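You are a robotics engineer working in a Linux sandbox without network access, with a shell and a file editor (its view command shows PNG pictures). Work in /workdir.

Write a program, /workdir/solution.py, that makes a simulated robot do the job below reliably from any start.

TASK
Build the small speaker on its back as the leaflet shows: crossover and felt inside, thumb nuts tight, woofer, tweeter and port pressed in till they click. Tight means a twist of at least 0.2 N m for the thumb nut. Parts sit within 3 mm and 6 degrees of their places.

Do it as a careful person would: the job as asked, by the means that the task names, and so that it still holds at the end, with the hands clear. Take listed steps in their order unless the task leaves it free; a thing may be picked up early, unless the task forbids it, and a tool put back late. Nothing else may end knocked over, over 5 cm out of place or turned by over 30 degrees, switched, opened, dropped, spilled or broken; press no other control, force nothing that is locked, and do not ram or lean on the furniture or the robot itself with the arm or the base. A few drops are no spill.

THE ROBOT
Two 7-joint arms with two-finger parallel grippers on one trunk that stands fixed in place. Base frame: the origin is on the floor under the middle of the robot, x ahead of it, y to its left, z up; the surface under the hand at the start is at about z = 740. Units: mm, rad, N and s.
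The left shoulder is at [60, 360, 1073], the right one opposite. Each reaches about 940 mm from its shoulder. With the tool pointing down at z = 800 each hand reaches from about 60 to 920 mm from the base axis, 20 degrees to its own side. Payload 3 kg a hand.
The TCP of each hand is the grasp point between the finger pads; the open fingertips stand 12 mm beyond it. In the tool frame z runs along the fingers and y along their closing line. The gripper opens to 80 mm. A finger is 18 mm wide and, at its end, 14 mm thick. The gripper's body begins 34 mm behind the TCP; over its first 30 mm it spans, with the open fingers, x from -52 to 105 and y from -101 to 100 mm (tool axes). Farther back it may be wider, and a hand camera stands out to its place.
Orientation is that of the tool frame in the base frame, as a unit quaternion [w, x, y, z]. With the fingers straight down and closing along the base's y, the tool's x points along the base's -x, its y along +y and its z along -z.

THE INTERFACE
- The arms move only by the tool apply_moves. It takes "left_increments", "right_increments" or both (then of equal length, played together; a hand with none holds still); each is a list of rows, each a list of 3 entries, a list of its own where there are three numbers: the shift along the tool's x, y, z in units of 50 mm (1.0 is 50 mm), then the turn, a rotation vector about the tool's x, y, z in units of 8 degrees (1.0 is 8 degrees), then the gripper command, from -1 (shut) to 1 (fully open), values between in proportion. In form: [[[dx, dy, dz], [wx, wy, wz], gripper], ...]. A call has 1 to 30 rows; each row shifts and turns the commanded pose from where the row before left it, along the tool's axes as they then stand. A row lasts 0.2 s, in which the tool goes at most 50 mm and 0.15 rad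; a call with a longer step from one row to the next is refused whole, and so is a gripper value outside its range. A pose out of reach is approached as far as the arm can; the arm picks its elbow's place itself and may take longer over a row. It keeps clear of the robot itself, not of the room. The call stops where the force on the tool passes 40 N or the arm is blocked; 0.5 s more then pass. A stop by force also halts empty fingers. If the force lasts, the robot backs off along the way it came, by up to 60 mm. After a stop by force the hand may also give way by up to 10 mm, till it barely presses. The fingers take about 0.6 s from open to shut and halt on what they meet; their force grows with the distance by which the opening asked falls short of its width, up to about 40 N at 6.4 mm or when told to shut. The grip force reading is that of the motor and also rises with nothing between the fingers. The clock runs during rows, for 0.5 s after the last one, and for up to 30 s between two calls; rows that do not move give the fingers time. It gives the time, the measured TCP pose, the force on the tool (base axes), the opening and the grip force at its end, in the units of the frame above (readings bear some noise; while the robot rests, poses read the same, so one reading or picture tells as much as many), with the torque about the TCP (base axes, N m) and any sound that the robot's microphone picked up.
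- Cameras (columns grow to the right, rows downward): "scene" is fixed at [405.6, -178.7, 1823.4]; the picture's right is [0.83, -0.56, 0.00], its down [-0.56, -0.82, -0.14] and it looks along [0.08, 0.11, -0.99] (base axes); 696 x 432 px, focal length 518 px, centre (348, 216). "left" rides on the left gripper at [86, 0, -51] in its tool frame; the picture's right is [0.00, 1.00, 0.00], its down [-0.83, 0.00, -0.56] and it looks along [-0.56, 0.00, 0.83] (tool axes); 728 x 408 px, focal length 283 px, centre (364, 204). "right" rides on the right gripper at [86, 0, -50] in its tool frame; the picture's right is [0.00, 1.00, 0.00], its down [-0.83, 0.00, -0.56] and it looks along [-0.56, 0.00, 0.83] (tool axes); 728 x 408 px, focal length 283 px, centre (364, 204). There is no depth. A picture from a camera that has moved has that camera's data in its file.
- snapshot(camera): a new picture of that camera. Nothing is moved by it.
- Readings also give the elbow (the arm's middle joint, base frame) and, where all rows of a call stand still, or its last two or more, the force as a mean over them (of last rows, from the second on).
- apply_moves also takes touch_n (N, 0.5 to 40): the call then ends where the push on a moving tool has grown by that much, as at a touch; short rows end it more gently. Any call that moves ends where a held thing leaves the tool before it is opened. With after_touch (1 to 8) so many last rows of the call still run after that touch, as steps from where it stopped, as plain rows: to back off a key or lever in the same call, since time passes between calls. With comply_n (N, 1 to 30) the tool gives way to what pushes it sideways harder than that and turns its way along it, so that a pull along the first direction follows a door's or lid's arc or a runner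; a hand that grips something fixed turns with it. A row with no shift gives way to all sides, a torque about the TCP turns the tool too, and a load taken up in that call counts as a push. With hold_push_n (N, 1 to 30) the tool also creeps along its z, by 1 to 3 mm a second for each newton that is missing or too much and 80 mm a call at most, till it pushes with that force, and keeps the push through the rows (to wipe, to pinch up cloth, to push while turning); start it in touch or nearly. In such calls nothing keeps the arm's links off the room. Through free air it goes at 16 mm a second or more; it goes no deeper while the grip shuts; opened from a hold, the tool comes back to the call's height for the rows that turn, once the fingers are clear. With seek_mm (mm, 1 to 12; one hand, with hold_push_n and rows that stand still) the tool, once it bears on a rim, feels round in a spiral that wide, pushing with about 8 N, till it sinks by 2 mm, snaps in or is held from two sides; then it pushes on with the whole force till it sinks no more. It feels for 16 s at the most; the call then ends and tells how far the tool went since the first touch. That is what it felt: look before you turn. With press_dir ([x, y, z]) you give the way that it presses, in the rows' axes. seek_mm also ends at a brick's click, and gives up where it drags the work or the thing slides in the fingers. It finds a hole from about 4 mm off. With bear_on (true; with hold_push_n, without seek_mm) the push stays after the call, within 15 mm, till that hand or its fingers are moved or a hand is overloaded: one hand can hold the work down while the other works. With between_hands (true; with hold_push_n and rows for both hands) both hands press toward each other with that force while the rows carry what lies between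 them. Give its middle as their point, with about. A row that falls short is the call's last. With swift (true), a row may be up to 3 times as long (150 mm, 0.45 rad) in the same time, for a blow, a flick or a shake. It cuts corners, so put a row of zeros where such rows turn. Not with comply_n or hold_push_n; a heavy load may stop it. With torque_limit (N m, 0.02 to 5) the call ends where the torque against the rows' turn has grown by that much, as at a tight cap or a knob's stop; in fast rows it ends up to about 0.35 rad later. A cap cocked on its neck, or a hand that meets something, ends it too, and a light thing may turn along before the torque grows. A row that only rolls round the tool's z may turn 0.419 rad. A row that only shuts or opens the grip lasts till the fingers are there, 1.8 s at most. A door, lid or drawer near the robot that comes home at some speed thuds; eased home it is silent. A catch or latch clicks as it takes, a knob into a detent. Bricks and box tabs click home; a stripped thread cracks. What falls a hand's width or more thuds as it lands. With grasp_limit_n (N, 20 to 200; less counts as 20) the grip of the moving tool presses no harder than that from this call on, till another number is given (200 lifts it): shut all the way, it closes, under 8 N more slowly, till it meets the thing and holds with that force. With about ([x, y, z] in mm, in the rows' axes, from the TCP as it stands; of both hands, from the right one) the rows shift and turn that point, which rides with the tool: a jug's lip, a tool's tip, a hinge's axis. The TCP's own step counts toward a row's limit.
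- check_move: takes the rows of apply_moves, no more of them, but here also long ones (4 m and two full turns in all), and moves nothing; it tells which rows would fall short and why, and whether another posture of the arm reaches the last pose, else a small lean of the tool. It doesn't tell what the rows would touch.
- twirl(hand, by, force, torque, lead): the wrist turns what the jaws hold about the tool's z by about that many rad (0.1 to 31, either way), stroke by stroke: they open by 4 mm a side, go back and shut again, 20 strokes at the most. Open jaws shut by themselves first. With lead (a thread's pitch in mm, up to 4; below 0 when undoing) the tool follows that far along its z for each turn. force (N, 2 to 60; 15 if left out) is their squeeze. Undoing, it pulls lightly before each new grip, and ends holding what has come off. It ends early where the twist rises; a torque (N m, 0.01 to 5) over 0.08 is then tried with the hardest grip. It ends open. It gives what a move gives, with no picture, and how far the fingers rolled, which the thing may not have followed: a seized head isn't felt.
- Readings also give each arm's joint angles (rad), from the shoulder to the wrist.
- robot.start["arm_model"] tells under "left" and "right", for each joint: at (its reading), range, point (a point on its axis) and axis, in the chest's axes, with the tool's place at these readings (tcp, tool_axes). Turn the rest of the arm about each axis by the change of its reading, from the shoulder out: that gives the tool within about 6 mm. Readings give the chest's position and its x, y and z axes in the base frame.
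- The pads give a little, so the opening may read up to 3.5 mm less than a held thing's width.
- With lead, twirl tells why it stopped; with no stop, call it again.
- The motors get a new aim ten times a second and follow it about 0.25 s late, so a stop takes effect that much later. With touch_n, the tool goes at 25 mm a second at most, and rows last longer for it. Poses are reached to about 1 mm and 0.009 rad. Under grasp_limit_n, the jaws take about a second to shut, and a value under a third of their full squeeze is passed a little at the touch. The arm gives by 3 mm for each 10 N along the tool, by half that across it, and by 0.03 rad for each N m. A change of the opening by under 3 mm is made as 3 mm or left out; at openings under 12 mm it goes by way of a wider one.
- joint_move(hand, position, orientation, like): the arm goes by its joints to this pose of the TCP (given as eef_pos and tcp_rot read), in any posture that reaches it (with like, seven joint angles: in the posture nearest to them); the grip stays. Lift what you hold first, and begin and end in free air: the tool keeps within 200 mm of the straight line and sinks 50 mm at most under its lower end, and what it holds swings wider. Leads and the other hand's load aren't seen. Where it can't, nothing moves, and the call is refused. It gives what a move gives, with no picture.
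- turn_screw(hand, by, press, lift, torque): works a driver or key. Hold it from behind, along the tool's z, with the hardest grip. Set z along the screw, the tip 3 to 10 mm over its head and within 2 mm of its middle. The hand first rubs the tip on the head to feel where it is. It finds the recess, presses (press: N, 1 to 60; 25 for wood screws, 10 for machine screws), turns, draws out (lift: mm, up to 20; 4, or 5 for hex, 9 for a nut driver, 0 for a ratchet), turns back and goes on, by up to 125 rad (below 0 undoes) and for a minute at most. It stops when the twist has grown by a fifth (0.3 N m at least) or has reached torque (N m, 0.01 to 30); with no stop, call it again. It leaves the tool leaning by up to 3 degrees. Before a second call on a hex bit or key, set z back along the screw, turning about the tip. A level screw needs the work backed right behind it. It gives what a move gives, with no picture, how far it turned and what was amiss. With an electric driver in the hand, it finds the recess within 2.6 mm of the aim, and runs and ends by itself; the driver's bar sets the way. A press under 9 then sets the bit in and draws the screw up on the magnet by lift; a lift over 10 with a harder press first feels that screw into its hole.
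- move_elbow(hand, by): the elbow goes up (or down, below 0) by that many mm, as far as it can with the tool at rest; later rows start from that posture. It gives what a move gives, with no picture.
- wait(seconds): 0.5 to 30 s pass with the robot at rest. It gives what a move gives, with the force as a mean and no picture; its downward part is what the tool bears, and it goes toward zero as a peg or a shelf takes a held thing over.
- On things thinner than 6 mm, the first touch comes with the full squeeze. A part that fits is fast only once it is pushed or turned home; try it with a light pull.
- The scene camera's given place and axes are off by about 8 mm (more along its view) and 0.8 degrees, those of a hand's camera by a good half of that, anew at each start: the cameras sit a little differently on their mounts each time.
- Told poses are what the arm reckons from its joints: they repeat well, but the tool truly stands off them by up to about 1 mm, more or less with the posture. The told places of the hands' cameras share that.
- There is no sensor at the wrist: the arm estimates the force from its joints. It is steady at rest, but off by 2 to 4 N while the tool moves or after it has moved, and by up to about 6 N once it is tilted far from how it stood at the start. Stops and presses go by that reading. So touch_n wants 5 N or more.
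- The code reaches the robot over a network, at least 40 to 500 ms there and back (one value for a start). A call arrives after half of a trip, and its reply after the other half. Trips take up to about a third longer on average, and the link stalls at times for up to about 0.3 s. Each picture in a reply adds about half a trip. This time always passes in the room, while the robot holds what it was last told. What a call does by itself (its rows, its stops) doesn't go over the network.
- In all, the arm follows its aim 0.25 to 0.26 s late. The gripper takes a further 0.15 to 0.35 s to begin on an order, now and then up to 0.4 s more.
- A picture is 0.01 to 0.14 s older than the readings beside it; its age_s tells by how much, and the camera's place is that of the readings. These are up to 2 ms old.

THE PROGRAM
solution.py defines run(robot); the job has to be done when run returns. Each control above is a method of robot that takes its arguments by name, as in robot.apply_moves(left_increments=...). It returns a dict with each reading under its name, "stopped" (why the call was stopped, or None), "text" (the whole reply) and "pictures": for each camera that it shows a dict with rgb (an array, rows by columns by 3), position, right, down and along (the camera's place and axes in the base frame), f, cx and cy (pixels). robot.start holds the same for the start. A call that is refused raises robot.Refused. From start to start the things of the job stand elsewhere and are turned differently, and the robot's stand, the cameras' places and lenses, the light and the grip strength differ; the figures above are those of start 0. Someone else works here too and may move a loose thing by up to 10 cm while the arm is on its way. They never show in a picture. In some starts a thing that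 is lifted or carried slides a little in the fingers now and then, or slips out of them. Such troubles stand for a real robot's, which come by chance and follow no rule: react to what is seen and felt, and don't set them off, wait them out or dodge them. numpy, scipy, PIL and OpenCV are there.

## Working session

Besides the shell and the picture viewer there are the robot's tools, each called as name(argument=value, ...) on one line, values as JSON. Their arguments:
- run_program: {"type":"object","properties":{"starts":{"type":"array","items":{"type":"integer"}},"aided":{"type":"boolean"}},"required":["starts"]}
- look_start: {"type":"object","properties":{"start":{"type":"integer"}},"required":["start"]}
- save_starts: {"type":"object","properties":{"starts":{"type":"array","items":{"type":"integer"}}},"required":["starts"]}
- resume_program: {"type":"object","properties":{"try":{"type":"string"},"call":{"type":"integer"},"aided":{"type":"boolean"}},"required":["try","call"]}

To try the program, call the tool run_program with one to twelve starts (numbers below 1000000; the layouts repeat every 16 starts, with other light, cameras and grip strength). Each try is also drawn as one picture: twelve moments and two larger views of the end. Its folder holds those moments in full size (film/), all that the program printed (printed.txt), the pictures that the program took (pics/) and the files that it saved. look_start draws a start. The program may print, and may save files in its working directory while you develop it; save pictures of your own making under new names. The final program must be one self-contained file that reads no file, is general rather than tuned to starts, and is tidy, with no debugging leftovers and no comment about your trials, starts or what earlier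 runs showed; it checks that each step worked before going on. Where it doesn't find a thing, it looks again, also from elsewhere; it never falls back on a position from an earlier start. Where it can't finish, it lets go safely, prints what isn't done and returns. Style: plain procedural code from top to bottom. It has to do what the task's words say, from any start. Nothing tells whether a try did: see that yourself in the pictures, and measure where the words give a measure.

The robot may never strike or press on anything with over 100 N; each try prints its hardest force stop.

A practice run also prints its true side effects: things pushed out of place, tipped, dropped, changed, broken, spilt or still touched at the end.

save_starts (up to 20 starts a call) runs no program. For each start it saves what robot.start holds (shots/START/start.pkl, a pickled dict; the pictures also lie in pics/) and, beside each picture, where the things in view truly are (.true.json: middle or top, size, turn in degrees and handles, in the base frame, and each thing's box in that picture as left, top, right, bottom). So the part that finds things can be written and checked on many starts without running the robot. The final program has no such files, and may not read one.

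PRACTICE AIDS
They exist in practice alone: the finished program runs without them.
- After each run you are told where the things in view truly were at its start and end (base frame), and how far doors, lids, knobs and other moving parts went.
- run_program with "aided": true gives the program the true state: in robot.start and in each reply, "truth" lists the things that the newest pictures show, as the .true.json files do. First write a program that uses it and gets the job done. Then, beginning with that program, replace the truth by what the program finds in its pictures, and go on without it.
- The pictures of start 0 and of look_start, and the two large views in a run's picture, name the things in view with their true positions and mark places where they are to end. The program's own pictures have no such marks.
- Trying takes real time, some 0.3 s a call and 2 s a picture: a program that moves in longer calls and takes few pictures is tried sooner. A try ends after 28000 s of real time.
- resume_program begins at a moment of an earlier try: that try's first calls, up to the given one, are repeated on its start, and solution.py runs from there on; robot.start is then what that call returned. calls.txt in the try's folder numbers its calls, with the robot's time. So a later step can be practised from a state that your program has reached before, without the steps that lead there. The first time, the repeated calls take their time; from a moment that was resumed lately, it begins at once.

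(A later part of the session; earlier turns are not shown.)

run_program(starts=[362,363,364,365,366,367,368,369,370,371], aided=true)

```text
start 362: the program ran to its end; ended at 1106 s after 700 calls; force stops 0; side effects: none; picture: runs/057_start362/film.png
truly, at the start (base frame, mm): speaker cabinet middle [625.0, -106.0, 789.0], turned -92.0 degrees; crossover board middle [585.0, 150.0, 754.0], turned 95.0 degrees; felt block middle [698.0, 158.0, 753.0], turned -79.0 degrees; baffle board middle [664.0, -316.0, 766.0], turned -80.0 degrees; woofer middle [670.0, 41.0, 759.0], turned 155.0 degrees; tweeter middle [761.0, 77.0, 752.0], turned 81.0 degrees; port tube middle [468.0, 69.0, 758.0], turned 83.0 degrees; thumb nut middle [471.0, -21.0, 747.0], turned 2.0 degrees; thumb nut middle [761.0, 1.0, 747.0], turned 86.0 degrees; thumb nut middle [532.0, -206.0, 747.0], turned -21.0 degrees; thumb nut middle [446.0, -291.0, 747.0], turned -73.0 degrees; baffle rest middle [643.0, -320.0, 751.0], turned -80.0 degrees; lamp lens middle [572.0, 234.0, 754.0], turned -90.0 degrees; short glass valve middle [641.0, 305.0, 788.0], turned -90.0 degrees; control knob middle [572.0, 281.0, 754.0], turned -90.0 degrees; metal valve middle [703.0, 245.0, 779.0], turned -90.0 degrees
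truly, at the end (base frame, mm): speaker cabinet middle [609.0, -98.0, 789.0], turned -120.0 degrees; baffle board middle [603.0, -95.0, 822.0], turned -120.0 degrees; woofer middle [565.0, -73.0, 816.0], turned 111.0 degrees; tweeter middle [653.0, -125.0, 823.0], turned 23.0 degrees; port tube middle [613.0, -101.0, 817.0], turned -17.0 degrees; thumb nut middle [555.0, -13.0, 834.0], turned 96.0 degrees; thumb nut middle [699.0, -96.0, 834.0], turned 124.0 degrees; thumb nut middle [508.0, -94.0, 834.0], turned -9.0 degrees; thumb nut middle [651.0, -177.0, 834.0], turned -44.0 degrees; baffle rest middle [643.0, -320.0, 751.0], turned -80.0 degrees; control knob middle [572.0, 375.0, 754.0], turned -90.0 degrees; control knob middle [572.0, 328.0, 754.0], turned -90.0 degrees; short glass valve middle [641.0, 305.0, 788.0], turned -90.0 degrees; control knob middle [572.0, 281.0, 754.0], turned -90.0 degrees; lamp lens middle [572.0, 234.0, 754.0], turned -90.0 degrees; short glass valve middle [703.0, 365.0, 788.0], turned -90.0 degrees
felt: the felt is not where it was
The speaker is built.

start 363: the program ran to its end; ended at 1176 s after 636 calls; force stops 0; side effects: none; picture: runs/057_start363/film.png
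truly, at the start (base frame, mm): speaker cabinet middle [678.0, -108.0, 789.0], turned -81.0 degrees; crossover board middle [403.0, -85.0, 754.0], turned 166.0 degrees; felt block middle [770.0, 89.0, 753.0], turned -96.0 degrees; baffle board middle [705.0, -292.0, 766.0], turned -87.0 degrees; woofer middle [672.0, 62.0, 759.0], turned 23.0 degrees; tweeter middle [584.0, 88.0, 752.0], turned -22.0 degrees; port tube middle [485.0, -97.0, 758.0], turned -165.0 degrees; thumb nut middle [693.0, 138.0, 747.0], turned -69.0 degrees; thumb nut middle [523.0, 72.0, 747.0], turned -106.0 degrees; thumb nut middle [481.0, -41.0, 747.0], turned -146.0 degrees; thumb nut middle [554.0, -289.0, 747.0], turned -41.0 degrees; lamp lens middle [572.0, 234.0, 754.0], turned -90.0 degrees; short glass valve middle [641.0, 305.0, 788.0], turned -90.0 degrees; control knob middle [572.0, 281.0, 754.0], turned -90.0 degrees; metal valve middle [703.0, 245.0, 779.0], turned -90.0 degrees; control knob middle [572.0, 328.0, 754.0], turned -90.0 degrees
truly, at the end (base frame, mm): speaker cabinet middle [675.0, -99.0, 789.0], turned -96.0 degrees; baffle board middle [670.0, -99.0, 822.0], turned -96.0 degrees; woofer middle [626.0, -94.0, 816.0], turned -23.0 degrees; tweeter middle [727.0, -105.0, 823.0], turned -68.0 degrees; port tube middle [681.0, -100.0, 817.0], turned 160.0 degrees; thumb nut middle [582.0, -136.0, 834.0], turned -124.0 degrees; thumb nut middle [747.0, -154.0, 834.0], turned -109.0 degrees; thumb nut middle [757.0, -60.0, 834.0], turned 157.0 degrees; thumb nut middle [592.0, -43.0, 834.0], turned 7.0 degrees; baffle rest middle [683.0, -293.0, 751.0], turned -87.0 degrees; control knob middle [572.0, 375.0, 754.0], turned -90.0 degrees; control knob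 middle [572.0, 328.0, 754.0], turned -90.0 degrees; short glass valve middle [641.0, 305.0, 788.0], turned -90.0 degrees; control knob middle [572.0, 281.0, 754.0], turned -90.0 degrees; lamp lens middle [572.0, 234.0, 754.0], turned -90.0 degrees; short glass valve middle [703.0, 365.0, 788.0], turned -90.0 degrees
The speaker is built.

start 364: the program ran to its end; ended at 1166 s after 727 calls; force stops 0; side effects: none; picture: runs/057_start364/film.png
truly, at the start (base frame, mm): speaker cabinet middle [665.0, -125.0, 789.0], turned -90.0 degrees; crossover board middle [426.0, 12.0, 754.0], turned -139.0 degrees; felt block middle [568.0, 28.0, 753.0], turned -84.0 degrees; baffle board middle [699.0, -303.0, 766.0], turned -103.0 degrees; woofer middle [688.0, 95.0, 759.0], turned -50.0 degrees; tweeter middle [913.0, 115.0, 752.0], turned -144.0 degrees; port tube middle [772.0, 22.0, 758.0], turned 25.0 degrees; thumb nut middle [578.0, -308.0, 747.0], turned 80.0 degrees; thumb nut middle [496.0, -158.0, 747.0], turned 160.0 degrees; thumb nut middle [533.0, -308.0, 747.0], turned -164.0 degrees; thumb nut middle [469.0, -248.0, 747.0], turned 178.0 degrees; short glass valve middle [641.0, 255.0, 788.0], turned -90.0 degrees; metal valve middle [703.0, 195.0, 779.0], turned -90.0 degrees; lamp lens middle [572.0, 184.0, 754.0], turned -90.0 degrees; control knob middle [572.0, 231.0, 754.0], turned -90.0 degrees; transformer module middle [703.0, 255.0, 775.0], turned -90.0 degrees
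truly, at the end (base frame, mm): speaker cabinet middle [661.0, -134.0, 789.0], turned -120.0 degrees; baffle board middle [655.0, -131.0, 822.0], turned -120.0 degrees; woofer middle [617.0, -109.0, 816.0], turned -125.0 degrees; tweeter middle [705.0, -159.0, 823.0], turned 51.0 degrees; port tube middle [665.0, -137.0, 817.0], turned -40.0 degrees; thumb nut middle [751.0, -131.0, 834.0], turned 80.0 degrees; thumb nut middle [704.0, -213.0, 834.0], turned 171.0 degrees; thumb nut middle [560.0, -130.0, 834.0], turned -118.0 degrees; thumb nut middle [607.0, -49.0, 834.0], turned -162.0 degrees; baffle rest middle [678.0, -298.0, 751.0], turned -103.0 degrees; control knob middle [572.0, 325.0, 754.0], turned -90.0 degrees; control knob middle [572.0, 278.0, 754.0], turned -90.0 degrees; short glass valve middle [641.0, 255.0, 788.0], turned -90.0 degrees; control knob middle [572.0, 231.0, 754.0], turned -90.0 degrees; short glass valve middle [703.0, 315.0, 788.0], turned -90.0 degrees; lamp lens middle [572.0, 184.0, 754.0], turned -90.0 degrees
port: the port is not where it was
The speaker is built.

start 365: the program ran to its end; ended at 1262 s after 754 calls; force stops 0; side effects: none; picture: runs/057_start365/film.png
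truly, at the start (base frame, mm): speaker cabinet middle [656.0, -84.0, 789.0], turned -97.0 degrees; crossover board middle [634.0, 120.0, 754.0], turned 161.0 degrees; felt block middle [763.0, 45.0, 753.0], turned -101.0 degrees; baffle board middle [631.0, -267.0, 766.0], turned -103.0 degrees; woofer middle [411.0, 86.0, 759.0], turned -173.0 degrees; tweeter middle [871.0, 176.0, 752.0], turned 90.0 degrees; port tube middle [524.0, 56.0, 758.0], turned -106.0 degrees; thumb nut middle [416.0, -83.0, 747.0], turned -171.0 degrees; thumb nut middle [472.0, -75.0, 747.0], turned 45.0 degrees; thumb nut middle [807.0, -70.0, 747.0], turned 86.0 degrees; thumb nut middle [430.0, -163.0, 747.0], turned 3.0 degrees; baffle rest middle [610.0, -263.0, 751.0], turned -103.0 degrees; lamp lens middle [572.0, 234.0, 754.0], turned -90.0 degrees; control knob middle [572.0, 281.0, 754.0], turned -90.0 degrees; short glass valve middle [641.0, 305.0, 788.0], turned -90.0 degrees; control knob middle [572.0, 328.0, 754.0], turned -90.0 degrees
truly, at the end (base frame, mm): speaker cabinet middle [633.0, -92.0, 789.0], turned -126.0 degrees; baffle board middle [629.0, -88.0, 822.0], turned -126.0 degrees; woofer middle [593.0, -62.0, 816.0], turned 100.0 degrees; tweeter middle [675.0, -122.0, 823.0], turned 22.0 degrees; port tube middle [638.0, -95.0, 817.0], turned -127.0 degrees; thumb nut middle [589.0, -1.0, 834.0], turned -159.0 degrees; thumb nut middle [667.0, -175.0, 834.0], turned 57.0 degrees; thumb nut middle [533.0, -77.0, 834.0], turned 160.0 degrees; thumb nut middle [723.0, -100.0, 834.0], turned 18.0 degrees; baffle rest middle [610.0, -263.0, 751.0], turned -103.0 degrees; control knob middle [572.0, 375.0, 754.0], turned -90.0 degrees; control knob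 middle [572.0, 328.0, 754.0], turned -90.0 degrees; short glass valve middle [641.0, 305.0, 788.0], turned -90.0 degrees; control knob middle [572.0, 281.0, 754.0], turned -90.0 degrees; lamp lens middle [572.0, 234.0, 754.0], turned -90.0 degrees; short glass valve middle [703.0, 365.0, 788.0], turned -90.0 degrees
thumb nut 1: the nut is not where it was
The speaker is built.

start 366: the program ran to its end; ended at 1472 s after 809 calls; force stops 0; side effects: none; picture: runs/057_start366/film.png
truly, at the start (base frame, mm): speaker cabinet middle [668.0, -210.0, 789.0], turned -90.0 degrees; crossover board middle [655.0, -67.0, 754.0], turned -95.0 degrees; felt block middle [757.0, -62.0, 753.0], turned -71.0 degrees; baffle board middle [690.0, -405.0, 766.0], turned -80.0 degrees; woofer middle [628.0, 40.0, 759.0], turned 59.0 degrees; tweeter middle [718.0, 29.0, 752.0], turned 140.0 degrees; port tube middle [428.0, -44.0, 758.0], turned 75.0 degrees; thumb nut middle [503.0, -285.0, 747.0], turned 118.0 degrees; thumb nut middle [481.0, -64.0, 747.0], turned 119.0 degrees; thumb nut middle [448.0, -419.0, 747.0], turned 108.0 degrees; thumb nut middle [438.0, -202.0, 747.0], turned 89.0 degrees; short glass valve middle [641.0, 205.0, 788.0], turned -90.0 degrees; tall glass valve middle [765.0, 205.0, 802.0], turned -90.0 degrees; metal valve middle [703.0, 145.0, 779.0], turned -90.0 degrees; transformer module middle [703.0, 205.0, 775.0], turned -90.0 degrees; short glass valve middle [703.0, 265.0, 788.0], turned -90.0 degrees
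truly, at the end (base frame, mm): speaker cabinet middle [669.0, -202.0, 789.0], turned -105.0 degrees; baffle board middle [664.0, -201.0, 822.0], turned -105.0 degrees; woofer middle [621.0, -190.0, 816.0], turned 9.0 degrees; tweeter middle [720.0, -216.0, 823.0], turned 96.0 degrees; port tube middle [675.0, -204.0, 817.0], turned 20.0 degrees; thumb nut middle [571.0, -224.0, 834.0], turned -139.0 degrees; thumb nut middle [755.0, -176.0, 834.0], turned 159.0 degrees; thumb nut middle [731.0, -267.0, 834.0], turned 165.0 degrees; thumb nut middle [595.0, -133.0, 834.0], turned 125.0 degrees; baffle rest middle [669.0, -409.0, 751.0], turned -80.0 degrees; control knob middle [572.0, 275.0, 754.0], turned -90.0 degrees; control knob middle [572.0, 228.0, 754.0], turned -90.0 degrees; short glass valve middle [641.0, 205.0, 788.0], turned -90.0 degrees; preamp chassis middle [650.0, 505.0, 792.0], turned -90.0 degrees; control knob middle [572.0, 181.0, 754.0], turned -90.0 degrees; short glass valve middle [703.0, 265.0, 788.0], turned -90.0 degrees
felt: a move of the right hand ended early: stopped in row 5 (right hand): the held thing left the tool; the commanded pose is now the measured one
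thumb nut 2: the right hand did not get through: stopped in row 17 (right hand): the held thing left the tool; the commanded pose is now the measured one
woofer: a move of the right hand ended early: stopped in row 4 (right hand): the held thing left the tool; the commanded pose is now the measured one
tweeter: a move of the right hand ended early: stopped in row 4 (right hand): the held thing left the tool; the commanded pose is now the measured one
The speaker is built.

start 367: the program ran to its end; ended at 1276 s after 742 calls; force stops 0; side effects: none; picture: runs/057_start367/film.png
truly, at the start (base frame, mm): speaker cabinet middle [740.0, -143.0, 789.0], turned -98.0 degrees; crossover board middle [533.0, -210.0, 754.0], turned -124.0 degrees; felt block middle [825.0, -6.0, 753.0], turned -81.0 degrees; baffle board middle [693.0, -318.0, 766.0], turned -87.0 degrees; woofer middle [501.0, 18.0, 759.0], turned 66.0 degrees; tweeter middle [741.0, -10.0, 752.0], turned 73.0 degrees; port tube middle [781.0, 99.0, 758.0], turned -73.0 degrees; thumb nut middle [550.0, -102.0, 747.0], turned 89.0 degrees; thumb nut middle [656.0, 66.0, 747.0], turned 50.0 degrees; thumb nut middle [518.0, -344.0, 747.0], turned 22.0 degrees; thumb nut middle [693.0, -444.0, 747.0], turned 131.0 degrees; baffle rest middle [671.0, -320.0, 751.0], turned -87.0 degrees; short glass valve middle [691.0, 255.0, 788.0], turned -90.0 degrees; lamp lens middle [622.0, 184.0, 754.0], turned -90.0 degrees; metal valve middle [753.0, 195.0, 779.0], turned -90.0 degrees; control knob middle [622.0, 231.0, 754.0], turned -90.0 degrees
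truly, at the end (base frame, mm): speaker cabinet middle [707.0, -168.0, 789.0], turned -112.0 degrees; baffle board middle [701.0, -165.0, 822.0], turned -111.0 degrees; woofer middle [660.0, -149.0, 816.0], turned 4.0 degrees; tweeter middle [755.0, -186.0, 823.0], turned 121.0 degrees; port tube middle [712.0, -169.0, 817.0], turned -115.0 degrees; thumb nut middle [607.0, -178.0, 834.0], turned 175.0 degrees; thumb nut middle [761.0, -240.0, 834.0], turned 74.0 degrees; thumb nut middle [796.0, -152.0, 834.0], turned 78.0 degrees; thumb nut middle [642.0, -91.0, 834.0], turned -165.0 degrees; baffle rest middle [671.0, -320.0, 751.0], turned -87.0 degrees; control knob middle [622.0, 325.0, 754.0], turned -90.0 degrees; control knob middle [622.0, 278.0, 754.0], turned -90.0 degrees; control knob middle [622.0, 231.0, 754.0], turned -90.0 degrees; short glass valve middle [691.0, 255.0, 788.0], turned -90.0 degrees; lamp lens middle [622.0, 184.0, 754.0], turned -90.0 degrees; short glass valve middle [753.0, 315.0, 788.0], turned -90.0 degrees
thumb nut 2: the nut sits badly in the fingers
thumb nut 4: the nut sits badly in the fingers
The speaker is built.

start 368: the program ran to its end; ended at 1416 s after 825 calls; force stops 0; side effects: none; picture: runs/057_start368/film.png
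truly, at the start (base frame, mm): speaker cabinet middle [621.0, -91.0, 789.0], turned -89.0 degrees; crossover board middle [608.0, 63.0, 754.0], turned 95.0 degrees; felt block middle [777.0, 34.0, 753.0], turned -25.0 degrees; baffle board middle [713.0, -259.0, 766.0], turned -102.0 degrees; woofer middle [779.0, -108.0, 759.0], turned -8.0 degrees; tweeter middle [688.0, 144.0, 752.0], turned -95.0 degrees; port tube middle [375.0, 70.0, 758.0], turned 104.0 degrees; thumb nut middle [699.0, 58.0, 747.0], turned 177.0 degrees; thumb nut middle [491.0, -257.0, 747.0], turned -178.0 degrees; thumb nut middle [478.0, -179.0, 747.0], turned -108.0 degrees; thumb nut middle [566.0, -258.0, 747.0], turned 108.0 degrees; lamp lens middle [572.0, 234.0, 754.0], turned -90.0 degrees; baffle rest middle [692.0, -255.0, 751.0], turned -102.0 degrees; control knob middle [572.0, 281.0, 754.0], turned -90.0 degrees; short glass valve middle [641.0, 305.0, 788.0], turned -90.0 degrees; metal valve middle [703.0, 245.0, 779.0], turned -90.0 degrees
truly, at the end (base frame, mm): speaker cabinet middle [619.0, -91.0, 789.0], turned -95.0 degrees; baffle board middle [613.0, -90.0, 822.0], turned -95.0 degrees; woofer middle [569.0, -87.0, 816.0], turned 17.0 degrees; tweeter middle [671.0, -95.0, 823.0], turned 150.0 degrees; port tube middle [625.0, -91.0, 817.0], turned 45.0 degrees; thumb nut middle [699.0, -51.0, 834.0], turned 43.0 degrees; thumb nut middle [692.0, -144.0, 834.0], turned -129.0 degrees; thumb nut middle [534.0, -37.0, 834.0], turned -46.0 degrees; thumb nut middle [526.0, -131.0, 834.0], turned -139.0 degrees; baffle rest middle [692.0, -255.0, 751.0], turned -102.0 degrees; control knob middle [572.0, 375.0, 754.0], turned -90.0 degrees; control knob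 middle [572.0, 328.0, 754.0], turned -90.0 degrees; short glass valve middle [641.0, 305.0, 788.0], turned -90.0 degrees; control knob middle [572.0, 281.0, 754.0], turned -90.0 degrees; lamp lens middle [572.0, 234.0, 754.0], turned -90.0 degrees; short glass valve middle [703.0, 365.0, 788.0], turned -90.0 degrees
crossover: the crossover slid in the fingers
thumb nut 2: the nut is not where it was
thumb nut 2: the right hand did not get through: stopped in row 11 (right hand): the held thing left the tool; the commanded pose is now the measured one
The speaker is built.

start 369: the program ran to its end; ended at 1402 s after 824 calls; force stops 0; side effects: none; picture: runs/057_start369/film.png
truly, at the start (base frame, mm): speaker cabinet middle [725.0, -220.0, 789.0], turned -91.0 degrees; crossover board middle [500.0, -132.0, 754.0], turned -111.0 degrees; felt block middle [848.0, -84.0, 753.0], turned -93.0 degrees; baffle board middle [773.0, -375.0, 766.0], turned -87.0 degrees; woofer middle [741.0, -37.0, 759.0], turned 60.0 degrees; tweeter middle [744.0, 56.0, 752.0], turned 80.0 degrees; port tube middle [592.0, 65.0, 758.0], turned 73.0 degrees; thumb nut middle [881.0, 52.0, 747.0], turned 37.0 degrees; thumb nut middle [577.0, -183.0, 747.0], turned -57.0 degrees; thumb nut middle [829.0, -486.0, 747.0], turned -113.0 degrees; thumb nut middle [536.0, -281.0, 747.0], turned -15.0 degrees; short glass valve middle [741.0, 205.0, 788.0], turned -90.0 degrees; control knob middle [672.0, 181.0, 754.0], turned -90.0 degrees; lamp lens middle [672.0, 134.0, 754.0], turned -90.0 degrees; control knob middle [672.0, 228.0, 754.0], turned -90.0 degrees; control knob middle [672.0, 275.0, 754.0], turned -90.0 degrees
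truly, at the end (base frame, mm): speaker cabinet middle [727.0, -217.0, 789.0], turned -99.0 degrees; baffle board middle [722.0, -216.0, 822.0], turned -99.0 degrees; woofer middle [679.0, -209.0, 816.0], turned 27.0 degrees; tweeter middle [779.0, -226.0, 823.0], turned -34.0 degrees; port tube middle [734.0, -218.0, 817.0], turned 23.0 degrees; thumb nut middle [632.0, -249.0, 834.0], turned 154.0 degrees; thumb nut middle [811.0, -183.0, 834.0], turned 11.0 degrees; thumb nut middle [796.0, -276.0, 834.0], turned -51.0 degrees; thumb nut middle [647.0, -156.0, 834.0], turned 45.0 degrees; baffle rest middle [751.0, -376.0, 751.0], turned -87.0 degrees; control knob middle [672.0, 275.0, 754.0], turned -90.0 degrees; control knob middle [672.0, 228.0, 754.0], turned -90.0 degrees; control knob middle [672.0, 181.0, 754.0], turned -90.0 degrees; short glass valve middle [741.0, 205.0, 788.0], turned -90.0 degrees; preamp chassis middle [750.0, 505.0, 792.0], turned -90.0 degrees
thumb nut 1: the nut sits badly in the fingers
thumb nut 4: the nut is not where it was
woofer: a move of the right hand ended early: stopped in row 6 (right hand): the held thing left the tool; the commanded pose is now the measured one
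woofer: a move of the right hand ended early: stopped in row 6 (right hand): the held thing left the tool; the commanded pose is now the measured one
The speaker is built.

start 370: the program ran to its end; ended at 1398 s after 799 calls; force stops 0; side effects: none; picture: runs/057_start370/film.png
truly, at the start (base frame, mm): speaker cabinet middle [648.0, -95.0, 789.0], turned -93.0 degrees; crossover board middle [455.0, -1.0, 754.0], turned -101.0 degrees; felt block middle [764.0, 30.0, 753.0], turned -78.0 degrees; baffle board middle [633.0, -276.0, 766.0], turned -89.0 degrees; woofer middle [524.0, 130.0, 759.0], turned 177.0 degrees; tweeter middle [725.0, 124.0, 752.0], turned -107.0 degrees; port tube middle [602.0, 100.0, 758.0], turned 158.0 degrees; thumb nut middle [663.0, 9.0, 747.0], turned -78.0 degrees; thumb nut middle [668.0, 89.0, 747.0], turned -166.0 degrees; thumb nut middle [786.0, -200.0, 747.0], turned -159.0 degrees; thumb nut middle [459.0, -103.0, 747.0], turned -42.0 degrees; baffle rest middle [612.0, -277.0, 751.0], turned -89.0 degrees; short glass valve middle [641.0, 305.0, 788.0], turned -90.0 degrees; lamp lens middle [572.0, 234.0, 754.0], turned -90.0 degrees; control knob middle [572.0, 281.0, 754.0], turned -90.0 degrees; control knob middle [572.0, 328.0, 754.0], turned -90.0 degrees
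truly, at the end (base frame, mm): speaker cabinet middle [647.0, -97.0, 789.0], turned -96.0 degrees; baffle board middle [641.0, -96.0, 822.0], turned -96.0 degrees; woofer middle [597.0, -92.0, 816.0], turned 126.0 degrees; tweeter middle [699.0, -103.0, 823.0], turned -148.0 degrees; port tube middle [653.0, -98.0, 817.0], turned 172.0 degrees; thumb nut middle [553.0, -133.0, 834.0], turned -50.0 degrees; thumb nut middle [718.0, -152.0, 834.0], turned -136.0 degrees; thumb nut middle [729.0, -58.0, 834.0], turned -96.0 degrees; thumb nut middle [564.0, -40.0, 834.0], turned -3.0 degrees; baffle rest middle [612.0, -277.0, 751.0], turned -89.0 degrees; control knob middle [572.0, 375.0, 754.0], turned -90.0 degrees; control knob middle [572.0, 328.0, 754.0], turned -90.0 degrees; short glass valve middle [641.0, 305.0, 788.0], turned -90.0 degrees; control knob middle [572.0, 281.0, 754.0], turned -90.0 degrees; lamp lens middle [572.0, 234.0, 754.0], turned -90.0 degrees; short glass valve middle [703.0, 365.0, 788.0], turned -90.0 degrees
port: the port is not where it was
port: the part did not go into its hole
The speaker is built.

start 371: the program ran to its end; ended at 1796 s after 1032 calls; force stops 0; side effects: none; picture: runs/057_start371/film.png
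truly, at the start (base frame, mm): speaker cabinet middle [782.0, -143.0, 789.0], turned 74.0 degrees; crossover board middle [867.0, 5.0, 754.0], turned -108.0 degrees; felt block middle [568.0, -18.0, 753.0], turned -88.0 degrees; baffle board middle [782.0, -316.0, 766.0], turned -91.0 degrees; woofer middle [680.0, 96.0, 759.0], turned 10.0 degrees; tweeter middle [773.0, 104.0, 752.0], turned -50.0 degrees; port tube middle [556.0, -121.0, 758.0], turned 68.0 degrees; thumb nut middle [519.0, 71.0, 747.0], turned 9.0 degrees; thumb nut middle [736.0, 8.0, 747.0], turned -153.0 degrees; thumb nut middle [643.0, -316.0, 747.0], turned 44.0 degrees; thumb nut middle [578.0, -378.0, 747.0], turned -93.0 degrees; baffle rest middle [761.0, -316.0, 751.0], turned -91.0 degrees; lamp lens middle [672.0, 184.0, 754.0], turned -90.0 degrees; control knob middle [672.0, 231.0, 754.0], turned -90.0 degrees; control knob middle [672.0, 278.0, 754.0], turned -90.0 degrees; short glass valve middle [741.0, 255.0, 788.0], turned -90.0 degrees
truly, at the end (base frame, mm): speaker cabinet middle [669.0, -155.0, 789.0], turned 59.0 degrees; baffle board middle [673.0, -158.0, 822.0], turned 60.0 degrees; woofer middle [711.0, -180.0, 816.0], turned -56.0 degrees; tweeter middle [623.0, -129.0, 823.0], turned 174.0 degrees; port tube middle [663.0, -152.0, 817.0], turned 7.0 degrees; thumb nut middle [721.0, -241.0, 834.0], turned 25.0 degrees; thumb nut middle [579.0, -156.0, 834.0], turned -104.0 degrees; thumb nut middle [769.0, -160.0, 834.0], turned 82.0 degrees; thumb nut middle [626.0, -75.0, 834.0], turned -40.0 degrees; baffle rest middle [761.0, -316.0, 751.0], turned -91.0 degrees; control knob middle [672.0, 325.0, 754.0], turned -90.0 degrees; control knob middle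 [672.0, 278.0, 754.0], turned -90.0 degrees; control knob middle [672.0, 231.0, 754.0], turned -90.0 degrees; short glass valve middle [741.0, 255.0, 788.0], turned -90.0 degrees; lamp lens middle [672.0, 184.0, 754.0], turned -90.0 degrees
crossover: the crossover slid in the fingers
crossover: the crossover sits badly in the fingers
crossover: the left hand did not get down: stopped in row 3 (left hand): the force on the tool changed by as much as was asked; the commanded pose now lies on the row's line, as far along as the tool got
thumb nut 3: the nut sits badly in the fingers
thumb nut 3: the right hand did not get through: stopped in row 13 (right hand): the held thing left the tool; the commanded pose is now the measured one
thumb nut 3: the fingers missed the nut
thumb nut 4: the nut sits badly in the fingers
thumb nut 4: a move of the right hand ended early: stopped in row 4 (right hand): the held thing left the tool; the commanded pose is now the measured one
The speaker is built.
```

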